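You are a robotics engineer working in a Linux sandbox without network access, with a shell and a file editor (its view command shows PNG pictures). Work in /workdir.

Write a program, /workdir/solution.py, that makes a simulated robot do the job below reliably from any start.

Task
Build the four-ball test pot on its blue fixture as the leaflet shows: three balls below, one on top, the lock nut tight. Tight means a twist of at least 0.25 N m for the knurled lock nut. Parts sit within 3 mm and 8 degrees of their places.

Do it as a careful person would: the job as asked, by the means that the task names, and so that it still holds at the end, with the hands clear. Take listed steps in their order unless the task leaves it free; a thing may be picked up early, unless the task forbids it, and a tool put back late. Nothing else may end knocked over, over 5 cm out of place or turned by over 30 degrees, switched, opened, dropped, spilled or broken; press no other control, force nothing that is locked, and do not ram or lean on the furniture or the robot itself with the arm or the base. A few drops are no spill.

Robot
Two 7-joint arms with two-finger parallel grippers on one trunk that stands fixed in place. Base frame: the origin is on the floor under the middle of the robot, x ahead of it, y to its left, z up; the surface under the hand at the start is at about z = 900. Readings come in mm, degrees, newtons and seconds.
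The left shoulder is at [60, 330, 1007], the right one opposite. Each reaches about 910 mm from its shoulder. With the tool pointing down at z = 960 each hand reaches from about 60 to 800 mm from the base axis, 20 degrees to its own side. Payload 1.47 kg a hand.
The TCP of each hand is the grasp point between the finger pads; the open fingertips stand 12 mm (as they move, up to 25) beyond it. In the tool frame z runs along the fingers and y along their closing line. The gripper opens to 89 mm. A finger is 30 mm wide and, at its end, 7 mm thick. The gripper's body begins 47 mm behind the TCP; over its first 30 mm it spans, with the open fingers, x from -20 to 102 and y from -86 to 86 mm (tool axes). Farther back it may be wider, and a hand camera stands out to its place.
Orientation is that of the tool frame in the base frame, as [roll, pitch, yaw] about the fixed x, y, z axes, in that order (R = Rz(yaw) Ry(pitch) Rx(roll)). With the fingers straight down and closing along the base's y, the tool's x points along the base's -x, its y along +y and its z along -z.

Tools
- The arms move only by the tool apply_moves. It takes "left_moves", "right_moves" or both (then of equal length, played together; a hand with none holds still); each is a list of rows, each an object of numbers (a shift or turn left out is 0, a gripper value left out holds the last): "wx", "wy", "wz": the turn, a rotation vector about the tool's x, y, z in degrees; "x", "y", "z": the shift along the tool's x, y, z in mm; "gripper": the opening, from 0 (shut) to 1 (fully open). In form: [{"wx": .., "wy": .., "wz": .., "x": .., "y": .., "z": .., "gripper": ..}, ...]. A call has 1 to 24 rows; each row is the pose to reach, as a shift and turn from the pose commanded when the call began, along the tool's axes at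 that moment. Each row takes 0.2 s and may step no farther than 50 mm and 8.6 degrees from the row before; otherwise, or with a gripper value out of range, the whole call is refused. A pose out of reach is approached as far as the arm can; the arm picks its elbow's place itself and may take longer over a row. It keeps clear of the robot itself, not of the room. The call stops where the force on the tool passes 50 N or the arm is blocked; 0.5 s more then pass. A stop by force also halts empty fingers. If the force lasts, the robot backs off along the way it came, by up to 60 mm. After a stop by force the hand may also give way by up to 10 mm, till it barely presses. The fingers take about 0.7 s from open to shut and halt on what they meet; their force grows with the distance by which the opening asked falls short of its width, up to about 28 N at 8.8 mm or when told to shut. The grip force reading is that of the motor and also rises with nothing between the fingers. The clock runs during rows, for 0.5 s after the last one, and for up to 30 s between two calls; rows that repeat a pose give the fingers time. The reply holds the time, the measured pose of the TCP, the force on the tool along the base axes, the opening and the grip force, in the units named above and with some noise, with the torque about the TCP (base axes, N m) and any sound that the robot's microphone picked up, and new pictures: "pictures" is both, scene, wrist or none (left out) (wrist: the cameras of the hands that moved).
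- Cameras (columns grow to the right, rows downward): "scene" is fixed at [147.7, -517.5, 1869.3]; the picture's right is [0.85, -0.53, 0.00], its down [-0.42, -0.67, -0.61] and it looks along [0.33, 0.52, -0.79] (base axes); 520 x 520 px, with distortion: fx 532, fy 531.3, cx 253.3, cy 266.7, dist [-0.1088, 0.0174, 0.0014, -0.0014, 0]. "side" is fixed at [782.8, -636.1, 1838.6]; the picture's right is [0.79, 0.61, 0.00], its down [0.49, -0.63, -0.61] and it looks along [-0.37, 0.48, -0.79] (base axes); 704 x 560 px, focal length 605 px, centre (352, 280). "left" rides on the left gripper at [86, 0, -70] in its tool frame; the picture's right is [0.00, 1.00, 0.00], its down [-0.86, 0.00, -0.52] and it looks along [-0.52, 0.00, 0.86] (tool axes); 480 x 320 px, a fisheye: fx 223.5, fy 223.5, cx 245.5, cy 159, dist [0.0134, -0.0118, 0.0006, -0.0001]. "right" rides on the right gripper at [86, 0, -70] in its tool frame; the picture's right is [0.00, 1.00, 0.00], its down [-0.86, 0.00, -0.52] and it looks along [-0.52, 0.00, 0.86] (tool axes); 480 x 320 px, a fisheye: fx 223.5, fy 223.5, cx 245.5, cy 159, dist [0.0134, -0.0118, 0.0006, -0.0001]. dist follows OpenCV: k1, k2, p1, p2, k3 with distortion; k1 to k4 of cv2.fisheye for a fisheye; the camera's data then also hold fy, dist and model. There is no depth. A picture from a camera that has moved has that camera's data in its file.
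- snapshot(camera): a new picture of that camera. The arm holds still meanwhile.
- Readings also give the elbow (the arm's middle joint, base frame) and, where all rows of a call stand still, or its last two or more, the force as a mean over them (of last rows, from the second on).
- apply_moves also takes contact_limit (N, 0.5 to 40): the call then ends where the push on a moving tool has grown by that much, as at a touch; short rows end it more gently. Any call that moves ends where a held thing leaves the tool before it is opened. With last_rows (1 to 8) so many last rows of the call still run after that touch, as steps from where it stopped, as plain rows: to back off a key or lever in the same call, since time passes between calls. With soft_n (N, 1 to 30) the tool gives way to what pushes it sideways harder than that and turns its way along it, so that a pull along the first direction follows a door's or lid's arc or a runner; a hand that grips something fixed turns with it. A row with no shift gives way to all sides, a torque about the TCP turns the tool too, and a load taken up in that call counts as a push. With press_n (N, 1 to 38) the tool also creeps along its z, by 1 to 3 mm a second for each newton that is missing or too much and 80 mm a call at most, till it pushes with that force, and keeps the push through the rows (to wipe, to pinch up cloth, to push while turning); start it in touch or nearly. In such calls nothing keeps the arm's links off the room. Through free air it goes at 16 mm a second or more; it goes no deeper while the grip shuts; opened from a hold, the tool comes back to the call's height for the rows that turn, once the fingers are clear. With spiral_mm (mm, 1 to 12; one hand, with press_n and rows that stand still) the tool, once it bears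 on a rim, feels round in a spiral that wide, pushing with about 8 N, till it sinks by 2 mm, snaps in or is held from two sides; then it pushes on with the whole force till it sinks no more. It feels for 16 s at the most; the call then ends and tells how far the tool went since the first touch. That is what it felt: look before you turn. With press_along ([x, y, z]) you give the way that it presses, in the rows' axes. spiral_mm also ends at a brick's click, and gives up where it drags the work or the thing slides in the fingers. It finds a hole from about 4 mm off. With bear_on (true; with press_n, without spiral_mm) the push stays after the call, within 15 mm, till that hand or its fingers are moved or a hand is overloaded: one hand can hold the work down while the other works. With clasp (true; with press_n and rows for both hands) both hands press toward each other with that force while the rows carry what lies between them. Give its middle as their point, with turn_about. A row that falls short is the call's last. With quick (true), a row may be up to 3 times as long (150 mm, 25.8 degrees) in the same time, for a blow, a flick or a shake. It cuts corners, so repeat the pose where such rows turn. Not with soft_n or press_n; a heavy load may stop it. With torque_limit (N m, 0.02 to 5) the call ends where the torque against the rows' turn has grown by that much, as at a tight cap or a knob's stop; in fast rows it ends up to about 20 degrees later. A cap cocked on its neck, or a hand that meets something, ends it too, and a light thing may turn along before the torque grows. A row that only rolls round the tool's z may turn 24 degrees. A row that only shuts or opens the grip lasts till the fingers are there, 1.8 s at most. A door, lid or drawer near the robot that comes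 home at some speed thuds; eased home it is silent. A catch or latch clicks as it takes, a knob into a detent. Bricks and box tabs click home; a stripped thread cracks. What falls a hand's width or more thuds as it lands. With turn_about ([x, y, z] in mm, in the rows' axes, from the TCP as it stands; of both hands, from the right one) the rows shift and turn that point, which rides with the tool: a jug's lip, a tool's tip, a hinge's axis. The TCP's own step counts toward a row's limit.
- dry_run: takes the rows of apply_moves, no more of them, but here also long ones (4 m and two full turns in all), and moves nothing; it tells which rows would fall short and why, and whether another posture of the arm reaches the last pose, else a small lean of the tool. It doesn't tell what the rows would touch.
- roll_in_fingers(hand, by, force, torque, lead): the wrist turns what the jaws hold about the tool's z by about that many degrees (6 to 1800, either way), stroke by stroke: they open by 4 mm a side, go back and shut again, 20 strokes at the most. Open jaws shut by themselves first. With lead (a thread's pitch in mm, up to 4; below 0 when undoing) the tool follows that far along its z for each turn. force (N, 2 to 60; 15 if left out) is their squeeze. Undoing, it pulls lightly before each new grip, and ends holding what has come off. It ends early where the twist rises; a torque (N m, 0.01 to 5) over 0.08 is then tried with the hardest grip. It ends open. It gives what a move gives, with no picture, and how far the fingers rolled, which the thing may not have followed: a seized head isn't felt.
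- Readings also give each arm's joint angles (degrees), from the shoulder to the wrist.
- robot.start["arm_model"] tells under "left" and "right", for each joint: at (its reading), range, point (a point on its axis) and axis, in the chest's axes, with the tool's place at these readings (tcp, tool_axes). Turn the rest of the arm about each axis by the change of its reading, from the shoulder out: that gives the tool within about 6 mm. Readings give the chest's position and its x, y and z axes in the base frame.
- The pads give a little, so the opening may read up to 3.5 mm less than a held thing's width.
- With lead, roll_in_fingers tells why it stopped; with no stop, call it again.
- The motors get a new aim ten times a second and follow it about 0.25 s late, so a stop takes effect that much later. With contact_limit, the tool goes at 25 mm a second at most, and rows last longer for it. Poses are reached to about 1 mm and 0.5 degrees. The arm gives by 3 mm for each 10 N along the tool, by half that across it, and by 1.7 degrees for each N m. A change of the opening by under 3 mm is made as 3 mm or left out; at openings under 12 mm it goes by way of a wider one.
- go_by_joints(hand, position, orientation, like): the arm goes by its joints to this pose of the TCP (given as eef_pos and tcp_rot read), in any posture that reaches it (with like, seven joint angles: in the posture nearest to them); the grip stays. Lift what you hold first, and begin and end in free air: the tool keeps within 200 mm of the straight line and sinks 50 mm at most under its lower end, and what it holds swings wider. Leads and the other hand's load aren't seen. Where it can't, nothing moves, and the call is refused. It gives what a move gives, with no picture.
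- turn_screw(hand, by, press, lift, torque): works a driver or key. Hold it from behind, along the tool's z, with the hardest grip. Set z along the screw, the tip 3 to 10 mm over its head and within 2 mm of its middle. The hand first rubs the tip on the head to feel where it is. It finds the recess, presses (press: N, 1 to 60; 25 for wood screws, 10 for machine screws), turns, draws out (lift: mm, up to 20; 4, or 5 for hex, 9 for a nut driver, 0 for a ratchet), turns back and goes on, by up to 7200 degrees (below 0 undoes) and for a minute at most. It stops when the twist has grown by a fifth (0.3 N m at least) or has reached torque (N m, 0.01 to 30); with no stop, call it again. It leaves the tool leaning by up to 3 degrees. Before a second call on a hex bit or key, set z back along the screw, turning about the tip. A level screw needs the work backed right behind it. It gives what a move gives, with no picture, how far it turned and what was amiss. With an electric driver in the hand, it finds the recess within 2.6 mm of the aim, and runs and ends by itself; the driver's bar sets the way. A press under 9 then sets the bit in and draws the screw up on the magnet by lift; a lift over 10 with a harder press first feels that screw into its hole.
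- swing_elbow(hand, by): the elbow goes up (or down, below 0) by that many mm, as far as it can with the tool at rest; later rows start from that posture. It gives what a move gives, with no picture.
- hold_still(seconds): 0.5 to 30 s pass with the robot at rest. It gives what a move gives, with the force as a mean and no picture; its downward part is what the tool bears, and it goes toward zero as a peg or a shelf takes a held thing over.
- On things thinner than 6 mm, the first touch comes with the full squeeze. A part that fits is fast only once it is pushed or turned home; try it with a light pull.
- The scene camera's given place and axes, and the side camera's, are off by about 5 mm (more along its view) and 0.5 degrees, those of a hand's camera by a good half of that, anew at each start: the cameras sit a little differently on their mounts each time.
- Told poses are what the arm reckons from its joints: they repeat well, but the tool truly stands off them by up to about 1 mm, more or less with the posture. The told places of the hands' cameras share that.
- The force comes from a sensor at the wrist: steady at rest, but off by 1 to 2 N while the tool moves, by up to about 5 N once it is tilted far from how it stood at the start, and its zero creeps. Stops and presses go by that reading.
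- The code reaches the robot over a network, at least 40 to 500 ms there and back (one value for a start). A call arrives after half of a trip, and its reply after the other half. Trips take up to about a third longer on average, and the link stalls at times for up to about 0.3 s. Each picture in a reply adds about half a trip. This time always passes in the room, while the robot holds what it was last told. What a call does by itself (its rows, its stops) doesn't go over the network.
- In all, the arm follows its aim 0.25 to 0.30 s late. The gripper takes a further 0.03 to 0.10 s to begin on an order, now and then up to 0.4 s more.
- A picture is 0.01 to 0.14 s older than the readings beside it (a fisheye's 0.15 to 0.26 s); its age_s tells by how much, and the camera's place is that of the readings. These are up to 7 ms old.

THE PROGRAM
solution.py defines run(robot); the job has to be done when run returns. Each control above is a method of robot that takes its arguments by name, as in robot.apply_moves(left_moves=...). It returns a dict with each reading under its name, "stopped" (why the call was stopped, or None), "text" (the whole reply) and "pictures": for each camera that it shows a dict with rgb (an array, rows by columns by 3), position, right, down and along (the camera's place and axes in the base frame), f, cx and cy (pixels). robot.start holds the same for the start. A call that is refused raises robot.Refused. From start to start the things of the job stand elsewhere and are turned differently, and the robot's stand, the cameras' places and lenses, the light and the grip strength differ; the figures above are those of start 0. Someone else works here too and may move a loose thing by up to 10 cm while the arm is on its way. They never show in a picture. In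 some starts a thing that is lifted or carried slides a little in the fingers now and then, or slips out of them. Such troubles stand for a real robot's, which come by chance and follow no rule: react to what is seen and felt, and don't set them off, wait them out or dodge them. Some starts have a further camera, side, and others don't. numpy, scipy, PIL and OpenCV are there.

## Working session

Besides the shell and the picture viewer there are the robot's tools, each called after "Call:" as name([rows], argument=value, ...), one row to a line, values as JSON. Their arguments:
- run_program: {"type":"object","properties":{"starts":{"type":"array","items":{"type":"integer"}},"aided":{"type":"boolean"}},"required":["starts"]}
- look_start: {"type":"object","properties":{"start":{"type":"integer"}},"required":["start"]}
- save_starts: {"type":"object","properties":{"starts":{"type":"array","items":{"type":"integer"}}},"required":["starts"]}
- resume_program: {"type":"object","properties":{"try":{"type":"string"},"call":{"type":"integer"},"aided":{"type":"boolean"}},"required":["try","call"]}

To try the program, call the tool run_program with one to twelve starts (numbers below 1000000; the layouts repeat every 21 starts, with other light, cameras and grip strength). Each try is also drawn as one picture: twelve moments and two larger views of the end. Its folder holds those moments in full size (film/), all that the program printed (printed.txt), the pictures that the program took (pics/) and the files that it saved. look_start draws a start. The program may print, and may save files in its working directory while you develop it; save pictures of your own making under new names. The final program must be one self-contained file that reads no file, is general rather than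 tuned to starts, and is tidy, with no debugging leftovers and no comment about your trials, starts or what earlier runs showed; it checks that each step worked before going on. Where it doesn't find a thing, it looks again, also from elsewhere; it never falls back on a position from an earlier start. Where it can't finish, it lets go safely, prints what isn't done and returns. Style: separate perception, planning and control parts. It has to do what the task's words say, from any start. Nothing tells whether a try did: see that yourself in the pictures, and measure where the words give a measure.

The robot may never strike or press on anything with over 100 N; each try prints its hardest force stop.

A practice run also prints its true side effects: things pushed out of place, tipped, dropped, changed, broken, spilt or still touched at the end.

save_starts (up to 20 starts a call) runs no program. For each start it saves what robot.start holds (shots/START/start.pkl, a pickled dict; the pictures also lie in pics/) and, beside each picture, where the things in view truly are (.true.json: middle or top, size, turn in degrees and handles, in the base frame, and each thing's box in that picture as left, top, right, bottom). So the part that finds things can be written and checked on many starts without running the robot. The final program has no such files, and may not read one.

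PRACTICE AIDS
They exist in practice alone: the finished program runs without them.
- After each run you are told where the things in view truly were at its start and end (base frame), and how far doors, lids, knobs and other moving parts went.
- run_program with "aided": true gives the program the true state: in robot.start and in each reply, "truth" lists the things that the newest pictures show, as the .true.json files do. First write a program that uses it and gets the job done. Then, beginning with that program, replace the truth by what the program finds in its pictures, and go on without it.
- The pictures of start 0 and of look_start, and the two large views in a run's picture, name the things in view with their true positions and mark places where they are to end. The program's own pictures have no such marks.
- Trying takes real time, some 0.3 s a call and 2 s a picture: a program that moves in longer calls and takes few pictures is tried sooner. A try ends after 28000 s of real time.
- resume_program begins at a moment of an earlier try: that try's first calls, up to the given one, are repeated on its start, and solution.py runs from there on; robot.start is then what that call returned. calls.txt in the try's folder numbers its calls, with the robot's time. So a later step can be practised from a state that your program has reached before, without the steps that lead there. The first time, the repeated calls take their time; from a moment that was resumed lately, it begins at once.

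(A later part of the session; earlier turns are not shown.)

Call:
run_program(starts=[100,101,102,103,104,105,106,107], aided=true)

```text
start 100: the program ran to its end; ended at 920 s after 504 calls; force stops 0; side effects: none; picture: runs/026_start100/film.png
truly, at the start (base frame, mm): bronze thrust disc middle [681.0, -205.0, 904.0], turned 45.0 degrees; steel ball pot middle [466.0, -26.0, 916.0], turned 52.0 degrees; black ball cup middle [426.0, 219.0, 906.0], turned 131.0 degrees; steel test ball middle [440.0, -156.0, 906.0], turned 127.0 degrees; steel test ball middle [427.0, -397.0, 906.0], turned 84.0 degrees; steel test ball middle [581.0, -191.0, 906.0], turned -84.0 degrees; steel test ball middle [457.0, -408.0, 906.0], turned -164.0 degrees; brass clamp ring middle [561.0, -316.0, 905.0], turned -9.0 degrees; black ball chuck middle [382.0, -261.0, 923.0], turned -148.0 degrees; green splash collar middle [649.0, -372.0, 906.0], turned 13.0 degrees; knurled lock nut middle [754.0, -422.0, 918.0], turned 99.0 degrees; ball board middle [490.0, -300.0, 908.0], turned -90.0 degrees
truly, at the end (base frame, mm): bronze thrust disc middle [590.0, -80.0, 916.0], turned 59.0 degrees; steel ball pot middle [590.0, -113.0, 937.0], turned -90.0 degrees; black ball cup middle [590.0, -81.0, 953.0], turned 131.0 degrees; steel test ball middle [586.0, -87.0, 957.0], turned 88.0 degrees; steel test ball middle [590.0, -80.0, 968.0], turned 33.0 degrees; steel test ball middle [586.0, -74.0, 957.0], turned -96.0 degrees; brass clamp ring middle [590.0, -80.0, 960.0], turned 15.0 degrees; black ball chuck middle [382.0, -261.0, 923.0], turned -148.0 degrees; green splash collar middle [649.0, -372.0, 906.0], turned 13.0 degrees; knurled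 lock nut middle [801.0, -93.0, 923.0], turned 68.0 degrees; pressure gauge middle [495.0, 480.0, 930.0], turned -90.0 degrees; peg board middle [495.0, 550.0, 911.0], turned -90.0 degrees; ball board middle [490.0, -300.0, 908.0], turned -90.0 degrees; steel vessel head middle [610.0, 540.0, 925.0], turned -96.0 degrees
Trouble: the ball pot was dropped.
Trouble: the test ball was dropped.
Trouble: the lock nut was dropped.
Trouble: no hand can take the lock nut.
Trouble: no hand can take the lock nut.
Trouble: no hand can take the lock nut.
Trouble: no hand can take the lock nut.
Trouble: no hand can take the lock nut.
Trouble: no hand can take the lock nut.
Trouble: no hand can take the lock nut.
Trouble: no hand can take the lock nut.
Trouble: no hand can take the lock nut.
Trouble: no hand can take the lock nut.
Trouble: no hand can take the lock nut.
Trouble: no hand can take the lock nut.
Trouble: no hand can take the lock nut.
Trouble: no hand can take the lock nut.
Trouble: no hand can take the lock nut.
Trouble: no hand can take the lock nut.
Trouble: no hand can take the lock nut.
Trouble: no hand can take the lock nut.
Trouble: no hand can take the lock nut.
Trouble: no hand can take the lock nut.
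Trouble: no hand can take the lock nut.
Trouble: no hand can take the lock nut.
Trouble: no hand can take the lock nut.
Trouble: no hand can take the lock nut.
Trouble: no hand can take the lock nut.
Trouble: no hand can take the lock nut.
Trouble: no hand can take the lock nut.
Not done: lock nut, splash collar, ball chuck.
clock 920.1

start 101: the program ran to its end; ended at 2861 s after 1855 calls; force stops 0; side effects: pot ball2 is still touched; picture: runs/026_start101/film.png
truly, at the start (base frame, mm): bronze thrust disc middle [583.0, -229.0, 904.0], turned 27.0 degrees; steel ball pot middle [686.0, -32.0, 916.0], turned 118.0 degrees; black ball cup middle [475.0, -39.0, 906.0], turned -168.0 degrees; steel test ball middle [422.0, -94.0, 906.0], turned 176.0 degrees; steel test ball middle [398.0, -64.0, 906.0], turned -47.0 degrees; steel test ball middle [707.0, -154.0, 906.0], turned 2.0 degrees; steel test ball middle [450.0, -227.0, 906.0], turned -16.0 degrees; brass clamp ring middle [411.0, -381.0, 905.0], turned -131.0 degrees; black ball chuck middle [663.0, -163.0, 923.0], turned 137.0 degrees; green splash collar middle [619.0, -327.0, 906.0], turned -91.0 degrees; knurled lock nut middle [756.0, -401.0, 918.0], turned -84.0 degrees; ball board middle [385.0, -195.0, 908.0], turned -52.0 degrees
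truly, at the end (base frame, mm): bronze thrust disc middle [590.0, -30.0, 916.0], turned 45.0 degrees; steel ball pot middle [590.0, -63.0, 937.0], turned -90.0 degrees; black ball cup middle [590.0, -30.0, 953.0], turned -174.0 degrees; steel test ball middle [592.0, -37.0, 957.0], turned -146.0 degrees; steel test ball middle [52.0, 2.0, 746.0], turned -136.0 degrees; steel test ball middle [588.0, -25.0, 957.0], turned 17.0 degrees; steel test ball middle [557.0, -81.0, 918.0], turned -16.0 degrees; brass clamp ring middle [411.0, -381.0, 905.0], turned -131.0 degrees; black ball chuck middle [663.0, -163.0, 923.0], turned 137.0 degrees; green splash collar middle [619.0, -327.0, 906.0], turned -91.0 degrees; knurled lock nut middle [756.0, -401.0, 918.0], turned -84.0 degrees; pressure gauge middle [495.0, 530.0, 930.0], turned -90.0 degrees; copper gasket middle [495.0, 588.0, 917.0], turned -90.0 degrees; peg board middle [495.0, 600.0, 911.0], turned -90.0 degrees; ball board middle [381.0, -190.0, 908.0], turned -51.0 degrees; steel vessel head middle [610.0, 590.0, 925.0], turned -96.0 degrees
Trouble: the test ball was dropped.
Trouble: a ball is missing from the cup.
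Trouble: the test ball was dropped.
Trouble: the test ball was not found.
Trouble: the test ball was not found.
Trouble: the test ball was not found.
Trouble: the test ball was not found.
Trouble: the test ball was not found.
Trouble: the test ball was not found.
Trouble: the test ball was not found.
Trouble: the test ball was not found.
Trouble: the test ball was not found.
Trouble: the test ball was not found.
Trouble: the test ball was not found.
Trouble: the test ball was not found.
Trouble: the test ball was not found.
Trouble: the test ball was not found.
Trouble: go_by_joints was refused: it found no way there; nothing moved.
Trouble: the test ball was not found.
Trouble: the test ball was not found.
Trouble: go_by_joints was refused: it found no way there; nothing moved.
Trouble: the test ball was not found.
Trouble: the test ball was not found.
Trouble: the test ball was not found.
Trouble: the test ball was not found.
Trouble: go_by_joints was refused: it found no way there; nothing moved.
Trouble: the test ball was not found.
Trouble: the test ball was not found.
Trouble: the test ball was not found.
Trouble: the test ball was not found.
Not done: test ball, clamp ring, test ball, lock nut, splash collar, ball chuck.
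clock 2860.6

start 102: the program ran to its end; ended at 2119 s after 1225 calls; force stops 0; side effects: pot ball2 on the floor; picture: runs/026_start102/film.png
truly, at the start (base frame, mm): bronze thrust disc middle [706.0, 68.0, 904.0], turned 167.0 degrees; steel ball pot middle [646.0, 203.0, 916.0], turned 51.0 degrees; black ball cup middle [514.0, -9.0, 906.0], turned -175.0 degrees; steel test ball middle [652.0, 59.0, 906.0], turned -74.0 degrees; steel test ball middle [650.0, -20.0, 918.0], turned -17.0 degrees; steel test ball middle [826.0, -191.0, 906.0], turned -113.0 degrees; steel test ball middle [638.0, -202.0, 906.0], turned 43.0 degrees; brass clamp ring middle [450.0, -201.0, 905.0], turned -17.0 degrees; black ball chuck middle [591.0, -404.0, 923.0], turned -17.0 degrees; green splash collar middle [519.0, -89.0, 906.0], turned 159.0 degrees; knurled lock nut middle [402.0, -93.0, 918.0], turned -97.0 degrees; ball board middle [540.0, -250.0, 908.0], turned -90.0 degrees
truly, at the end (base frame, mm): bronze thrust disc middle [641.0, -30.0, 916.0], turned 157.0 degrees; steel ball pot middle [640.0, -63.0, 937.0], turned -90.0 degrees; black ball cup middle [640.0, -30.0, 953.0], turned 174.0 degrees; steel test ball middle [636.0, -24.0, 957.0], turned -84.0 degrees; steel test ball middle [83.0, 278.0, 6.0], turned 1.0 degrees; steel test ball middle [648.0, -29.0, 957.0], turned -97.0 degrees; steel test ball middle [637.0, -37.0, 957.0], turned -73.0 degrees; brass clamp ring middle [640.0, -30.0, 960.0], turned 165.0 degrees; black ball chuck middle [591.0, -404.0, 923.0], turned -17.0 degrees; green splash collar middle [492.0, -95.0, 906.0], turned 172.0 degrees; knurled lock nut middle [402.0, -93.0, 918.0], turned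 -97.0 degrees; pressure gauge middle [545.0, 530.0, 930.0], turned -90.0 degrees; peg board middle [545.0, 600.0, 911.0], turned -90.0 degrees; ball board middle [540.0, -250.0, 908.0], turned -90.0 degrees
Trouble: the ball cup is not where it was.
Trouble: a ball is missing from the cup.
Trouble: the test ball was dropped.
Trouble: the clamp ring was dropped.
Trouble: the test ball was not found.
Trouble: the test ball was not found.
Trouble: the test ball was not found.
Trouble: the test ball was not found.
Trouble: the test ball was not found.
Trouble: the test ball was not found.
Trouble: the test ball was not found.
Trouble: the test ball was not found.
Trouble: the test ball was not found.
Trouble: go_by_joints was refused: it found no way there; nothing moved.
Trouble: the test ball was not found.
Trouble: no hand can take the test ball.
Trouble: no hand can take the test ball.
Trouble: no hand can take the test ball.
Trouble: no hand can take the test ball.
Trouble: no hand can take the test ball.
Trouble: no hand can take the test ball.
Trouble: no hand can take the test ball.
Trouble: no hand can take the test ball.
Trouble: no hand can take the test ball.
Trouble: no hand can take the test ball.
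Trouble: no hand can take the test ball.
Trouble: no hand can take the test ball.
Trouble: no hand can take the test ball.
Trouble: no hand can take the test ball.
Trouble: no hand can take the test ball.
Not done: test ball, lock nut, splash collar, ball chuck.
clock 2118.8

start 103: the program ran to its end; ended at 973 s after 525 calls; force stops 0; side effects: none; picture: runs/026_start103/film.png
truly, at the start (base frame, mm): bronze thrust disc middle [541.0, 172.0, 904.0], turned 139.0 degrees; steel ball pot middle [732.0, 54.0, 916.0], turned -105.0 degrees; black ball cup middle [512.0, 281.0, 906.0], turned 136.0 degrees; steel test ball middle [599.0, 88.0, 906.0], turned 33.0 degrees; steel test ball middle [551.0, -156.0, 906.0], turned 169.0 degrees; steel test ball middle [585.0, -281.0, 906.0], turned 59.0 degrees; steel test ball middle [645.0, -302.0, 906.0], turned -55.0 degrees; brass clamp ring middle [471.0, -110.0, 905.0], turned 116.0 degrees; black ball chuck middle [629.0, 142.0, 923.0], turned 68.0 degrees; green splash collar middle [701.0, -208.0, 906.0], turned -86.0 degrees; knurled lock nut middle [414.0, -223.0, 918.0], turned -85.0 degrees; ball board middle [540.0, -250.0, 908.0], turned -90.0 degrees
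truly, at the end (base frame, mm): bronze thrust disc middle [640.0, -30.0, 916.0], turned 126.0 degrees; steel ball pot middle [640.0, -62.0, 937.0], turned -90.0 degrees; black ball cup middle [640.0, -30.0, 953.0], turned 68.0 degrees; steel test ball middle [635.0, -36.0, 957.0], turned -19.0 degrees; steel test ball middle [639.0, -30.0, 968.0], turned 95.0 degrees; steel test ball middle [646.0, -31.0, 957.0], turned 60.0 degrees; steel test ball middle [637.0, -23.0, 957.0], turned -57.0 degrees; brass clamp ring middle [640.0, -30.0, 960.0], turned -180.0 degrees; black ball chuck middle [642.0, -30.0, 992.0], turned 54.0 degrees; green splash collar middle [640.0, -30.0, 976.0], turned -119.0 degrees; knurled lock nut middle [640.0, -30.0, 962.0], turned -80.0 degrees; pressure gauge middle [545.0, 530.0, 930.0], turned -90.0 degrees; peg board middle [545.0, 600.0, 911.0], turned -90.0 degrees; ball board middle [540.0, -250.0, 908.0], turned -90.0 degrees
Trouble: the ball pot is not where it was.
Trouble: the ball pot was dropped.
Trouble: the ball cup was dropped.
Trouble: a ball is missing from the cup.
Trouble: the clamp ring was dropped.
Trouble: the splash collar was dropped.
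The test pot is built and its lock nut is tight.
clock 973.1

start 104: the program ran to its end; ended at 1215 s after 841 calls; force stops 0; side effects: pot ball1 on the floor; picture: runs/026_start104/film.png
truly, at the start (base frame, mm): bronze thrust disc middle [540.0, 34.0, 904.0], turned -4.0 degrees; steel ball pot middle [540.0, 270.0, 916.0], turned 175.0 degrees; black ball cup middle [614.0, 156.0, 906.0], turned -99.0 degrees; steel test ball middle [496.0, -66.0, 906.0], turned 95.0 degrees; steel test ball middle [639.0, -43.0, 906.0], turned -131.0 degrees; steel test ball middle [766.0, -138.0, 906.0], turned -101.0 degrees; steel test ball middle [456.0, 72.0, 906.0], turned -173.0 degrees; brass clamp ring middle [698.0, -145.0, 905.0], turned -155.0 degrees; black ball chuck middle [696.0, 96.0, 923.0], turned -148.0 degrees; green splash collar middle [755.0, -267.0, 906.0], turned 124.0 degrees; knurled lock nut middle [522.0, -287.0, 918.0], turned -87.0 degrees; ball board middle [540.0, -150.0, 908.0], turned -90.0 degrees
truly, at the end (base frame, mm): bronze thrust disc middle [640.0, 70.0, 916.0], turned -23.0 degrees; steel ball pot middle [640.0, 37.0, 937.0], turned -91.0 degrees; black ball cup middle [640.0, 70.0, 953.0], turned -60.0 degrees; steel test ball middle [243.0, -399.0, 6.0], turned -11.0 degrees; steel test ball middle [639.0, -43.0, 906.0], turned -131.0 degrees; steel test ball middle [766.0, -138.0, 906.0], turned -101.0 degrees; steel test ball middle [634.0, 66.0, 957.0], turned 151.0 degrees; brass clamp ring middle [698.0, -145.0, 905.0], turned -155.0 degrees; black ball chuck middle [696.0, 96.0, 923.0], turned -148.0 degrees; green splash collar middle [755.0, -267.0, 906.0], turned 124.0 degrees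; knurled lock nut middle [522.0, -287.0, 918.0], turned -87.0 degrees; pressure gauge middle [545.0, 630.0, 930.0], turned -90.0 degrees; peg board middle [545.0, 700.0, 911.0], turned -90.0 degrees
Trouble: the thrust disc was dropped.
Trouble: a ball is missing from the cup.
Trouble: the fingers did not get the test ball.
Trouble: the fingers did not get the test ball.
Trouble: the fingers did not get the test ball.
Trouble: the fingers did not get the test ball.
Trouble: the fingers did not get the test ball.
Trouble: the fingers did not get the test ball.
Trouble: the fingers did not get the test ball.
Trouble: the fingers did not get the test ball.
Trouble: the fingers did not get the test ball.
Trouble: the fingers did not get the test ball.
Trouble: the fingers did not get the test ball.
Trouble: the fingers did not get the test ball.
Trouble: the fingers did not get the test ball.
Trouble: the fingers did not get the test ball.
Trouble: the fingers did not get the test ball.
Trouble: the fingers did not get the test ball.
Trouble: the fingers did not get the test ball.
Trouble: the fingers did not get the test ball.
Trouble: the fingers did not get the test ball.
Trouble: the fingers did not get the test ball.
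Trouble: the fingers did not get the test ball.
Trouble: the fingers did not get the test ball.
Trouble: the fingers did not get the test ball.
Trouble: the fingers did not get the test ball.
Trouble: the fingers did not get the test ball.
Trouble: the fingers did not get the test ball.
Trouble: the fingers did not get the test ball.
Trouble: the fingers did not get the test ball.
Not done: test ball, test ball, test ball, clamp ring, test ball, lock nut, splash collar, ball chuck.
clock 1215.4

start 105: the program ran to its end; ended at 1083 s after 513 calls; force stops 0; side effects: none; picture: runs/026_start105/film.png
truly, at the start (base frame, mm): bronze thrust disc middle [427.0, 155.0, 904.0], turned -104.0 degrees; steel ball pot middle [562.0, 273.0, 916.0], turned 142.0 degrees; black ball cup middle [500.0, 158.0, 906.0], turned -74.0 degrees; steel test ball middle [545.0, -282.0, 906.0], turned 102.0 degrees; steel test ball middle [442.0, 166.0, 915.0], turned -57.0 degrees; steel test ball middle [456.0, -235.0, 906.0], turned 167.0 degrees; steel test ball middle [603.0, -230.0, 906.0], turned 18.0 degrees; brass clamp ring middle [662.0, -93.0, 905.0], turned 142.0 degrees; black ball chuck middle [548.0, -224.0, 923.0], turned 54.0 degrees; green splash collar middle [820.0, -131.0, 906.0], turned 126.0 degrees; knurled lock nut middle [444.0, 18.0, 918.0], turned 23.0 degrees; ball board middle [490.0, -150.0, 908.0], turned -90.0 degrees
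truly, at the end (base frame, mm): bronze thrust disc middle [590.0, 70.0, 916.0], turned -99.0 degrees; steel ball pot middle [590.0, 38.0, 937.0], turned -90.0 degrees; black ball cup middle [590.0, 71.0, 953.0], turned -80.0 degrees; steel test ball middle [590.0, 71.0, 967.0], turned 97.0 degrees; steel test ball middle [587.0, 77.0, 957.0], turned -64.0 degrees; steel test ball middle [597.0, 70.0, 957.0], turned 37.0 degrees; brass clamp ring middle [590.0, 71.0, 960.0], turned 165.0 degrees; black ball chuck middle [590.0, 69.0, 992.0], turned 57.0 degrees; green splash collar middle [590.0, 70.0, 976.0], turned 148.0 degrees; knurled lock nut middle [590.0, 70.0, 962.0], turned 47.0 degrees; pressure gauge middle [495.0, 630.0, 930.0], turned -90.0 degrees; peg board middle [495.0, 700.0, 911.0], turned -90.0 degrees; ball board middle [490.0, -150.0, 908.0], turned -90.0 degrees
Trouble: the thrust disc is not in its place.
Trouble: the ball pot is not where it was.
Trouble: the test ball was dropped.
Trouble: the test ball was dropped.
Trouble: the lock nut was dropped.
Trouble: the ball chuck has slipped from the fingers.
Trouble: the ball chuck was dropped.
The test pot is built and its lock nut is tight.
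clock 1083.3

start 106: the program ran to its end; ended at 784 s after 508 calls; force stops 0; side effects: none; picture: runs/026_start106/film.png
truly, at the start (base frame, mm): bronze thrust disc middle [654.0, 196.0, 904.0], turned 26.0 degrees; steel ball pot middle [537.0, 213.0, 916.0], turned -159.0 degrees; black ball cup middle [413.0, 313.0, 906.0], turned 10.0 degrees; steel test ball middle [399.0, -249.0, 906.0], turned -157.0 degrees; steel test ball middle [459.0, -92.0, 906.0], turned -23.0 degrees; steel test ball middle [448.0, 52.0, 906.0], turned -140.0 degrees; steel test ball middle [630.0, -102.0, 906.0], turned 94.0 degrees; brass clamp ring middle [750.0, 39.0, 905.0], turned 173.0 degrees; black ball chuck middle [670.0, -163.0, 923.0], turned -86.0 degrees; green splash collar middle [430.0, -19.0, 906.0], turned 160.0 degrees; knurled lock nut middle [662.0, 114.0, 918.0], turned 3.0 degrees; ball board middle [490.0, -200.0, 908.0], turned -90.0 degrees
truly, at the end (base frame, mm): bronze thrust disc middle [590.0, 19.0, 916.0], turned 39.0 degrees; steel ball pot middle [590.0, -12.0, 937.0], turned -90.0 degrees; black ball cup middle [590.0, 21.0, 953.0], turned -85.0 degrees; steel test ball middle [399.0, -249.0, 906.0], turned -157.0 degrees; steel test ball middle [459.0, -92.0, 906.0], turned -23.0 degrees; steel test ball middle [448.0, 52.0, 906.0], turned -140.0 degrees; steel test ball middle [630.0, -102.0, 906.0], turned 94.0 degrees; brass clamp ring middle [750.0, 39.0, 905.0], turned 173.0 degrees; black ball chuck middle [670.0, -163.0, 923.0], turned -86.0 degrees; green splash collar middle [430.0, -19.0, 906.0], turned 160.0 degrees; knurled lock nut middle [662.0, 114.0, 918.0], turned 3.0 degrees;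 pressure gauge middle [495.0, 580.0, 930.0], turned -90.0 degrees; peg board middle [495.0, 650.0, 911.0], turned -90.0 degrees; ball board middle [490.0, -200.0, 908.0], turned -90.0 degrees; steel vessel head middle [610.0, 640.0, 925.0], turned -96.0 degrees
Trouble: the ball pot is not in its place.
Trouble: the ball cup was dropped.
Trouble: the ball cup is not in its place.
Trouble: no hand can take the ball cup.
Trouble: no hand can take the ball cup.
Trouble: no hand can take the ball cup.
Trouble: no hand can take the ball cup.
Trouble: no hand can take the ball cup.
Trouble: no hand can take the ball cup.
Trouble: no hand can take the ball cup.
Trouble: no hand can take the ball cup.
Trouble: no hand can take the ball cup.
Trouble: no hand can take the ball cup.
Trouble: no hand can take the ball cup.
Trouble: no hand can take the ball cup.
Trouble: no hand can take the ball cup.
Trouble: no hand can take the ball cup.
Trouble: no hand can take the ball cup.
Trouble: no hand can take the ball cup.
Trouble: no hand can take the ball cup.
Trouble: no hand can take the ball cup.
Trouble: no hand can take the ball cup.
Trouble: no hand can take the ball cup.
Trouble: no hand can take the ball cup.
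Trouble: no hand can take the ball cup.
Trouble: no hand can take the ball cup.
Trouble: no hand can take the ball cup.
Trouble: no hand can take the ball cup.
Trouble: no hand can take the ball cup.
Trouble: no hand can take the ball cup.
Not done: ball pot, ball cup, test ball, test ball, test ball, clamp ring, test ball, lock nut, splash collar, ball chuck.
clock 783.5

start 107: the program ran to its end; ended at 1132 s after 576 calls; force stops 0; side effects: none; picture: runs/026_start107/film.png
truly, at the start (base frame, mm): bronze thrust disc middle [413.0, 27.0, 904.0], turned -79.0 degrees; steel ball pot middle [611.0, 223.0, 916.0], turned -174.0 degrees; black ball cup middle [690.0, 32.0, 906.0], turned 4.0 degrees; steel test ball middle [721.0, -427.0, 906.0], turned 125.0 degrees; steel test ball middle [668.0, -432.0, 906.0], turned -177.0 degrees; steel test ball middle [469.0, -28.0, 906.0], turned 39.0 degrees; steel test ball middle [681.0, -215.0, 906.0], turned 89.0 degrees; brass clamp ring middle [709.0, -51.0, 905.0], turned 90.0 degrees; black ball chuck middle [590.0, -269.0, 923.0], turned 139.0 degrees; green splash collar middle [386.0, -153.0, 906.0], turned -2.0 degrees; knurled lock nut middle [530.0, -448.0, 918.0], turned -131.0 degrees; ball board middle [490.0, -300.0, 908.0], turned -90.0 degrees
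truly, at the end (base frame, mm): bronze thrust disc middle [590.0, -80.0, 916.0], turned -58.0 degrees; steel ball pot middle [591.0, -112.0, 937.0], turned -90.0 degrees; black ball cup middle [591.0, -80.0, 953.0], turned -9.0 degrees; steel test ball middle [587.0, -74.0, 957.0], turned 152.0 degrees; steel test ball middle [591.0, -80.0, 967.0], turned -114.0 degrees; steel test ball middle [588.0, -86.0, 957.0], turned -41.0 degrees; steel test ball middle [598.0, -79.0, 957.0], turned 99.0 degrees; brass clamp ring middle [591.0, -79.0, 960.0], turned 0.0 degrees; black ball chuck middle [590.0, -79.0, 992.0], turned 158.0 degrees; green splash collar middle [590.0, -79.0, 976.0], turned -6.0 degrees; knurled lock nut middle [591.0, -80.0, 962.0], turned -101.0 degrees; pressure gauge middle [495.0, 480.0, 930.0], turned -90.0 degrees; peg board middle [495.0, 550.0, 911.0], turned -90.0 degrees; ball board middle [490.0, -300.0, 908.0], turned -90.0 degrees; steel vessel head middle [610.0, 540.0, 925.0], turned -96.0 degrees
Trouble: the thrust disc is not in its place.
Trouble: the ball pot was dropped.
Trouble: a ball is missing from the cup.
Trouble: the clamp ring is not in its place.
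Trouble: the lock nut was dropped.
The test pot is built and its lock nut is tight.
clock 1131.8
```

```bash
cd /workdir && cat > dev/ev.sh <<'EOF'
#!/bin/bash
# ev.sh RUN [N] : events from the first trouble/drop on
grep -h '    #' runs/$1/log.txt | grep -v -E '# (stack|relocate .* true-est|refit_load|is_seated .* True|calibrate|locate_bedded|hollowness)' | sed -E 's/ +/ /g; s/\. / /g; s/\.\]/]/g; s/\[ /[/g; s/\.0,/,/g; s/\.0\]/]/g' | awk '/ADV/{a=$0; next} {if(a){split(a,w," "); printf("@%s/%s c%s\n",w[4],w[6],w[8]); a=""} print}' | cut -c1-${W:-200} | head -${2:-60}
EOF
chmod +x dev/ev.sh; dev/ev.sh 026_start106 45; echo; dev/ev.sh 026_start104 50 | tail -32
```

```text
 # TODO {1, 2, 5, 6, 7}
@0/0 c0
 # locate_parts disc[654 196] collar[429 -19] cup[413 313] ring[750 38] nut[662 114] pot[567 225] chuck[670 -163]
 # locate_balls 0.85[630 -103 900] 0.81[458 -91 900] 0.74[447 54 900] 0.70[399 -248 900] 0.23[596 576 900] 0.22[390 316 900]
@1/1 c61
 # DROP ball pot left 40
 # TROUBLE the ball pot was dropped [588.8 34.2 994.4]
@2/1 c73
 # is_seated ball pot False
 # TROUBLE the ball pot is not in its place [590.13 20.16 899.97]
@1/0 c75
 # locate_parts nut[662 115] pot[577 99]
 # fit_fallen ball pot near [577 99 924] s0.33 mid [577.19 98.93 915.8 ] T0 true [566, 67, 921]T5
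 # fit_fallen ball pot near [557 99 910] s0.32 mid [576.56 98.3 915.8 ] T0 true [566, 67, 921]T5
 # fit_fallen ball pot near [661 95 944] s0.14 mid [657.22 79.13 941.8 ] T0 true [566, 67, 921]T5
 # fit_fallen ball pot near [657 75 944] s0.14 mid [657.31 78.11 941.8 ] T0 true [566, 67, 921]T5
 # fit_fallen ball pot near [681 99 944] s0.13 mid [669.82 89.49 941.8 ] T0 true [566, 67, 921]T5
 # fit_fallen ball pot near [577 99 916] s0.29 mid [577.3 97.29 917.64] T6 true [566, 67, 921]T5
 # AROUND [590.13 20.16 899.97] snaps 25 33 | disc[590,20,916]T0 pot[566,67,921]T5 ball[459,-92,906]T0 ball[448,52,906]T0 ball[630,-102,906]T0 ring[750,39,905]T0 collar[430,-19,906]T0 nut[662,114,918]
@2/2 c112
 # DROP ball cup left 72
 # TROUBLE the ball cup was dropped [565.4 60.9 1010.8]
@2/1 c123
 # locate_parts collar[430 -18] nut[661 115] cup[519 51]
 # fit_fallen ball cup near [520 48 910] s0.41 mid [518.96 50.49 905.75] T180 true [519, 50, 906]T180
 # fit_fallen ball cup near [516 68 910] s0.41 mid [518.96 50.49 905.75] T180 true [519, 50, 906]T180
 # fit_fallen ball cup near [440 -16 924] s0.13 mid [439.58 -23.38 917.75] T180 true [519, 50, 906]T180
 # fit_fallen ball cup near [544 52 924] s0.15 mid [526.44 50.81 919.04] T31 true [519, 50, 906]T180
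 # fit_fallen ball cup near [528 28 910] s0.15 mid [519.33 43.01 905.75] T180 true [519, 50, 906]T180
 # fit_fallen ball cup near [519 50 906] s0.40 mid [518.79 50.47 905.75] T180 true [519, 50, 906]T180
 # AROUND [565.4 60.9 1010.8] snaps 38 46 | disc[590,20,916]T0 pot[590,-12,937]T0 cup[519,50,906]T180 ball[459,-92,906]T0 ball[448,52,906]T0 ball[630,-102,906]T0 ring[750,39,905]T0 collar[430,-19,906]
@2/1 c141
 # plan_any_grasp ball cup T180 left az-15 lean50->-40.0 gap52 cost110
@2/1 c153
 # locate_parts 
 # fit_fallen ball cup near [496 141 910] s0.35 mid [500.13 141.75 916.63] T91 true [500, 142, 918]T90
 # fit_fallen ball cup near [500 121 910] s0.34 mid [500.49 140.98 917.21] T91 true [500, 142, 918]T90
 # fit_fallen ball cup near [436 -11 924] s0.15 mid [438.9 -14.31 917.75] T0 true [500, 142, 918]T90
 # fit_fallen ball cup near [456 -7 924] s0.16 mid [445.3 -10.69 919.8 ] T154 true [500, 142, 918]T90
 # fit_fallen ball cup near [440 9 924] s0.13 mid [444 -5.83 929.36] T44 true [500, 142, 918]T90
 # fit_fallen ball cup near [500 142 917] s0.31 mid [500.15 141.55 917.63] T90 true [500, 142, 918]T90
 # AROUND [505.34 142.12 918 ] snaps 47 55 | disc[590,20,916]T0 pot[590,-12,937]T0 cup[500,142,918]T90 ball[448,52,906]T0 collar[430,-19,906]T0 nut[662,114,918]T0
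@2/1 c171
 # plan_any_grasp ball cup T90 left az22 lean-40->50.0 gap52 cost31
@3/2 c201

 # TROUBLE the test ball was dropped [643.6 65.9 1019.7]
@5/4 c150
 # TROUBLE a ball is missing from the cup [640.54 69.23 900.04]
@4/3 c152
 # locate_parts chuck[697 96]
 # locate_balls 0.70[640 -41 912] 0.38[702 109 900] 0.24[810 67 900] 0.23[591 118 900] 0.23[690 118 900] 0.22[591 91 900]
 # locate_balls 0.56[636 -43 912] 0.45[603 97 912] 0.27[522 -109 909] 0.27[521 -90 909] 0.23[521 -152 909] 0.22[522 -125 909]
 # confirm_ball [640.47 -40.77 911.6 ] -> [636.47 -42.77 911.6 ] true-est [-1.47 -2.23 -12.1 ] tilt 0
 # AROUND [640.54 69.23 900.04] snaps 42 50 | disc[640,70,916]T0 pot[640,37,937]T0 cup[640,70,953]T0 ball[639,-43,906]T0 ball[634,66,957]T92 chuck[696,96,923]T0
@4/3 c170
 # plan_any_grasp test ball T0 right az75 lean0->0.0 gap29 cost18
 # TROUBLE the fingers did not get the test ball [638.8 -41 939.5]
@4/3 c177
 # locate_parts ring[700 -146] chuck[697 96]
 # locate_balls 0.56[640 -45 912] 0.33[610 80 912] 0.32[689 112 900] 0.28[514 -142 900] 0.27[514 -176 900] 0.26[514 -102 900]
 # locate_balls 0.58[636 -46 912] 0.46[610 79 912] 0.36[613 98 912] 0.24[522 -89 909] 0.21[523 -104 909] 0.20[522 -115 909]
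 # confirm_ball [640.47 -44.77 911.6 ] -> [636.47 -45.77 911.6 ] true-est [-1.47 1.77 -12.1 ] tilt 0
 # AROUND [638.8 -41 939.5] snaps 51 59 | disc[640,70,916]T0 pot[640,37,937]T0 cup[640,70,953]T0 ball[639,-43,906]T0 ball[766,-138,906]T0 ball[634,66,957]T92 ring[698,-145,905]T0 chuck[696,96,923]T0
@4/3 c195
 # plan_any_grasp test ball T0 right az45 lean0->0.0 gap29 cost19
 # TROUBLE the fingers did not get the test ball [634.5 -50.1 940 ]
@4/3 c202
 # locate_parts ring[700 -146] chuck[697 96]
 # locate_balls 0.61[640 -45 912] 0.44[657 95 912] 0.36[690 111 900] 0.27[690 41 900] 0.26[520 -170 909] 0.26[514 -130 900]
 # locate_balls 0.61[638 -44 912] 0.39[608 72 912] 0.38[613 98 912] 0.23[523 -87 909] 0.22[605 -20 912] 0.21[522 -103 909]
 # confirm_ball [640.47 -44.77 911.6 ] -> [638.47 -43.77 911.6 ] true-est [-1.47 1.77 -12.1 ] tilt 0
 # AROUND [634.5 -50.1 940 ] snaps 60 68 | disc[640,70,916]T0 pot[640,37,937]T0 cup[640,70,953]T0 ball[639,-43,906]T0 ball[766,-138,906]T0 ball[634,66,957]T92 ring[698,-145,905]T0 chuck[696,96,923]T0
@4/3 c220
 # plan_any_grasp test ball T0 right az105 lean0->0.0 gap29 cost19
 # TROUBLE the fingers did not get the test ball [639.3 -41.2 939.7]
@4/3 c226
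 # locate_parts ring[699 -146] chuck[698 95]
```

```bash
cd /workdir && ls -la src dev && wc -l src/*.py && cat dev/use.sh dev/x_job.py dev/hook_drop.py dev/ev.sh dev/lg.sh
```

```text
dev:
total 208
drwxr-xr-x  3 agent agent 4096 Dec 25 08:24 .
drwxr-xr-x 11 agent agent 4096 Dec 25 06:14 ..
drwxr-xr-x  2 agent agent 4096 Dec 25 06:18 __pycache__
-rw-r--r--  1 agent agent 1657 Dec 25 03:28 cam0.py
-rw-r--r--  1 agent agent  176 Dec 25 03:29 corrL0.npy
-rw-r--r--  1 agent agent 1613 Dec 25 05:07 ds.py
-rwxr-xr-x  1 agent agent  427 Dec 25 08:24 ev.sh
-rw-r--r--  1 agent agent 3710 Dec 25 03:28 fit0.py
-rw-r--r--  1 agent agent 1297 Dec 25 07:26 hook.py
-rw-r--r--  1 agent agent 1297 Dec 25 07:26 hook_drop.py
-rw-r--r--  1 agent agent 1734 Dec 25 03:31 kin0.py
-rw-r--r--  1 agent agent 1362 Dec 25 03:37 leaf0.py
-rwxr-xr-x  1 agent agent  305 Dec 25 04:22 lg.sh
-rw-r--r--  1 agent agent 1527 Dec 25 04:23 lib.py
-rw-r--r--  1 agent agent 1032 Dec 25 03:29 meas0.py
-rw-r--r--  1 agent agent  700 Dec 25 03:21 mont.py
-rw-r--r--  1 agent agent 2411 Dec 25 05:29 rec.py
-rw-r--r--  1 agent agent   16 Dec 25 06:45 resume.txt
-rw-r--r--  1 agent agent 3373 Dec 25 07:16 spy.py
-rw-r--r--  1 agent agent 1852 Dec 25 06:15 state.py
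-rw-r--r--  1 agent agent  214 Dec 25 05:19 t_b.py
-rw-r--r--  1 agent agent  639 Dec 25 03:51 t_b0.py
-rw-r--r--  1 agent agent  372 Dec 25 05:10 t_ball.py
-rw-r--r--  1 agent agent 1503 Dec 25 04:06 t_ball2.py
-rw-r--r--  1 agent agent  881 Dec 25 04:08 t_ball3.py
-rw-r--r--  1 agent agent 1342 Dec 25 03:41 t_cal.py
-rw-r--r--  1 agent agent 1214 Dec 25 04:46 t_chain.py
-rw-r--r--  1 agent agent 1559 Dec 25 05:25 t_cup.py
-rw-r--r--  1 agent agent 1828 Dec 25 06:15 t_fall.py
-rw-r--r--  1 agent agent 1738 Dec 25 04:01 t_handle.py
-rw-r--r--  1 agent agent 1010 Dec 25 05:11 t_hov.py
-rw-r--r--  1 agent agent 1771 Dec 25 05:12 t_ih.py
-rw-r--r--  1 agent agent 1079 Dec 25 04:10 t_loc.py
-rw-r--r--  1 agent agent  786 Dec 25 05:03 t_mem.py
-rw-r--r--  1 agent agent 1262 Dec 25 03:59 t_parts.py
-rw-r--r--  1 agent agent 2294 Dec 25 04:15 t_plan.py
-rw-r--r--  1 agent agent  716 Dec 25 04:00 t_post.py
-rw-r--r--  1 agent agent  858 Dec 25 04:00 t_pot.py
-rw-r--r--  1 agent agent 1016 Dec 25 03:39 t_search.py
-rw-r--r--  1 agent agent 1261 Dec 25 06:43 t_seat.py
-rw-r--r--  1 agent agent 1180 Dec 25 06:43 t_seat2.py
-rw-r--r--  1 agent agent  265 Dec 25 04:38 t_stack.py
-rw-r--r--  1 agent agent  728 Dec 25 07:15 t_tmp.py
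-rwxr-xr-x  1 agent agent  272 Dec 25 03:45 use.sh
-rw-r--r--  1 agent agent 1499 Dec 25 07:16 x_ball.py
-rw-r--r--  1 agent agent 1520 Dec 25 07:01 x_chuck.py
-rw-r--r--  1 agent agent 2582 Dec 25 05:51 x_drop.py
-rw-r--r--  1 agent agent 1376 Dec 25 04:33 x_hover.py
-rw-r--r--  1 agent agent 1200 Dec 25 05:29 x_job.py
-rw-r--r--  1 agent agent  999 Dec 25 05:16 x_r.py
-rw-r--r--  1 agent agent 2004 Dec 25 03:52 x_survey.py
-rw-r--r--  1 agent agent 3826 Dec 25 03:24 xlib.py

src:
total 128
drwxr-xr-x  2 agent agent  4096 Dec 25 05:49 .
drwxr-xr-x 11 agent agent  4096 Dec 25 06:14 ..
-rw-r--r--  1 agent agent  8471 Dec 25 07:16 a_catalogue.py
-rw-r--r--  1 agent agent  7122 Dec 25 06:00 b_camera.py
-rw-r--r--  1 agent agent  8879 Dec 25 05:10 c_search.py
-rw-r--r--  1 agent agent 12459 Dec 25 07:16 d_fit.py
-rw-r--r--  1 agent agent 15582 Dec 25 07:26 e_scene.py
-rw-r--r--  1 agent agent 11531 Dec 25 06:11 f_plan.py
-rw-r--r--  1 agent agent 14143 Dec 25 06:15 g_grasp.py
-rw-r--r--  1 agent agent  6002 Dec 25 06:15 h_control.py
-rw-r--r--  1 agent agent 19569 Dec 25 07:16 i_job.py
   204 src/a_catalogue.py
   143 src/b_camera.py
   176 src/c_search.py
   252 src/d_fit.py
   289 src/e_scene.py
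   207 src/f_plan.py
   245 src/g_grasp.py
   133 src/h_control.py
   418 src/i_job.py
  2067 total
#!/bin/bash
# use.sh FILE: development solution = src + FILE
cd /workdir; { cat src/*.py; echo "import sys,time; sys.path.insert(0,'/workdir/dev'); np.set_printoptions(suppress=True,linewidth=200,precision=2)"; cat "$1"; } > solution.py; python3 -m py_compile solution.py
exec(open('/workdir/dev/spy.py').read())
import state,json,os
def run(robot):
    robot=Rec(robot); note=_spy(robot); G=globals()
    job=robot.job=Job(robot)
    adv=Job.advance; seen=set()
    def adv2(s):
        state.dump(s,G,f'state{robot.calls}.pkl'); note('ADV built',len(s.scene.built),'checked',s.checked,'call',robot.calls); return adv(s)
    Job.advance=adv2
    la=Job.look_around
    def la2(s,at,*a):
        n=robot.n; robot.seen={}; la(s,at,*a)
        note('AROUND',at,'snaps',n,robot.n,'|',' '.join(f"{k[0].split()[-1]}{t['centre']}T{t['tilt']}".replace(' ','') for k,t in robot.seen.items() if k[0] in _TN.values() and np.hypot(*(t['centre']-at)[:2])<190))
    Job.look_around=la2
    if os.path.exists('/workdir/dev/hook.py'): exec(open('/workdir/dev/hook.py').read(),{**G,'G':G,'job':job,'robot':robot,'note':note})
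    if robot.start['clock']>1:
        r,i=open('/workdir/dev/resume.txt').read().split(); state.restore(job,G,f'/workdir/runs/{r}/state{i}.pkl')
    try: job.build()
    except SystemExit: print('exit'); return
    except Exception: traceback.print_exc(file=sys.stdout)
    state.dump(job,G,'state_end.pkl')
    job.finish(); print('clock',robot.last['clock'])
# forced drops in mid-carry (development only)
import numpy as np
rng=np.random.default_rng(int(abs(robot.start['pictures']['left']['position'][0])*1e4+abs(robot.start['pictures']['left']['cx'])*1e3)%1000003)
todo=set(int(i) for i in rng.choice(11,5,replace=False)) if robot.start['clock']<1 else set()
note('TODO',todo)
def _mk(line):
    def line2(s,goal,pace=40.):
        k=len(job.scene.built)
        if s.load and k in todo and s.load.kind is STEPS[k].kind and s.aim.distance(goal)>50 and goal.distance(job.scene.fixture)<40:
            todo.discard(k); D=s.aim.distance(goal)
            left=min(rng.uniform(10,75) if rng.random()<.6 else rng.uniform(0,D),D-1)
            tools=s.kinematics.between(s.aim,goal,3.,1.); i=min(int(len(tools)*(1-left/D)),len(tools)-1)
            line(s,tools[i],pace); step=s.aim.axes.T@(goal.at-s.aim.at); step*=min(1,24/np.linalg.norm(step))
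            w=2*s.load.kind.radius
            note('DROP',s.load.kind.name,'left',round(left))
            s._rows([dict(x=float(step[0]*f),y=float(step[1]*f),z=float(step[2]*f),gripper=(w+6)/89) for f in (0,.5,1)]); s.aim=s.tool
            kind=s.load.kind; s.release()
            raise Slip(f'the {kind.name} was dropped',s.tool.at)
        return line(s,goal,pace)
    return line2
Arm.line=_mk(Arm.line)
#!/bin/bash
# ev.sh RUN [N] : events from the first trouble/drop on
grep -h '    #' runs/$1/log.txt | grep -v -E '# (stack|relocate .* true-est|refit_load|is_seated .* True|calibrate|locate_bedded|hollowness)' | sed -E 's/ +/ /g; s/\. / /g; s/\.\]/]/g; s/\[ /[/g; s/\.0,/,/g; s/\.0\]/]/g' | awk '/ADV/{a=$0; next} {if(a){split(a,w," "); printf("@%s/%s c%s\n",w[4],w[6],w[8]); a=""} print}' | cut -c1-${W:-200} | head -${2:-60}
#!/bin/bash
# lg.sh RUN FROM TO : compact log
awk -v a=${2:-0} -v b=${3:-9999} '{ if ($1 ~ /^[0-9]+$/) n=$1; if (n>=a && n<=b) print }' runs/$1/log.txt | sed -E "s/ q\[.*//; s/'//g; s/, /,/g; s/ +/ /g; s/ M\[[^]]*\]//; s/\{[0-9a-z:, .-]*\}x//; s/appl[y_]* //" | grep -v '^[0-9]* snap' | cut -c1-${W:-230}
```

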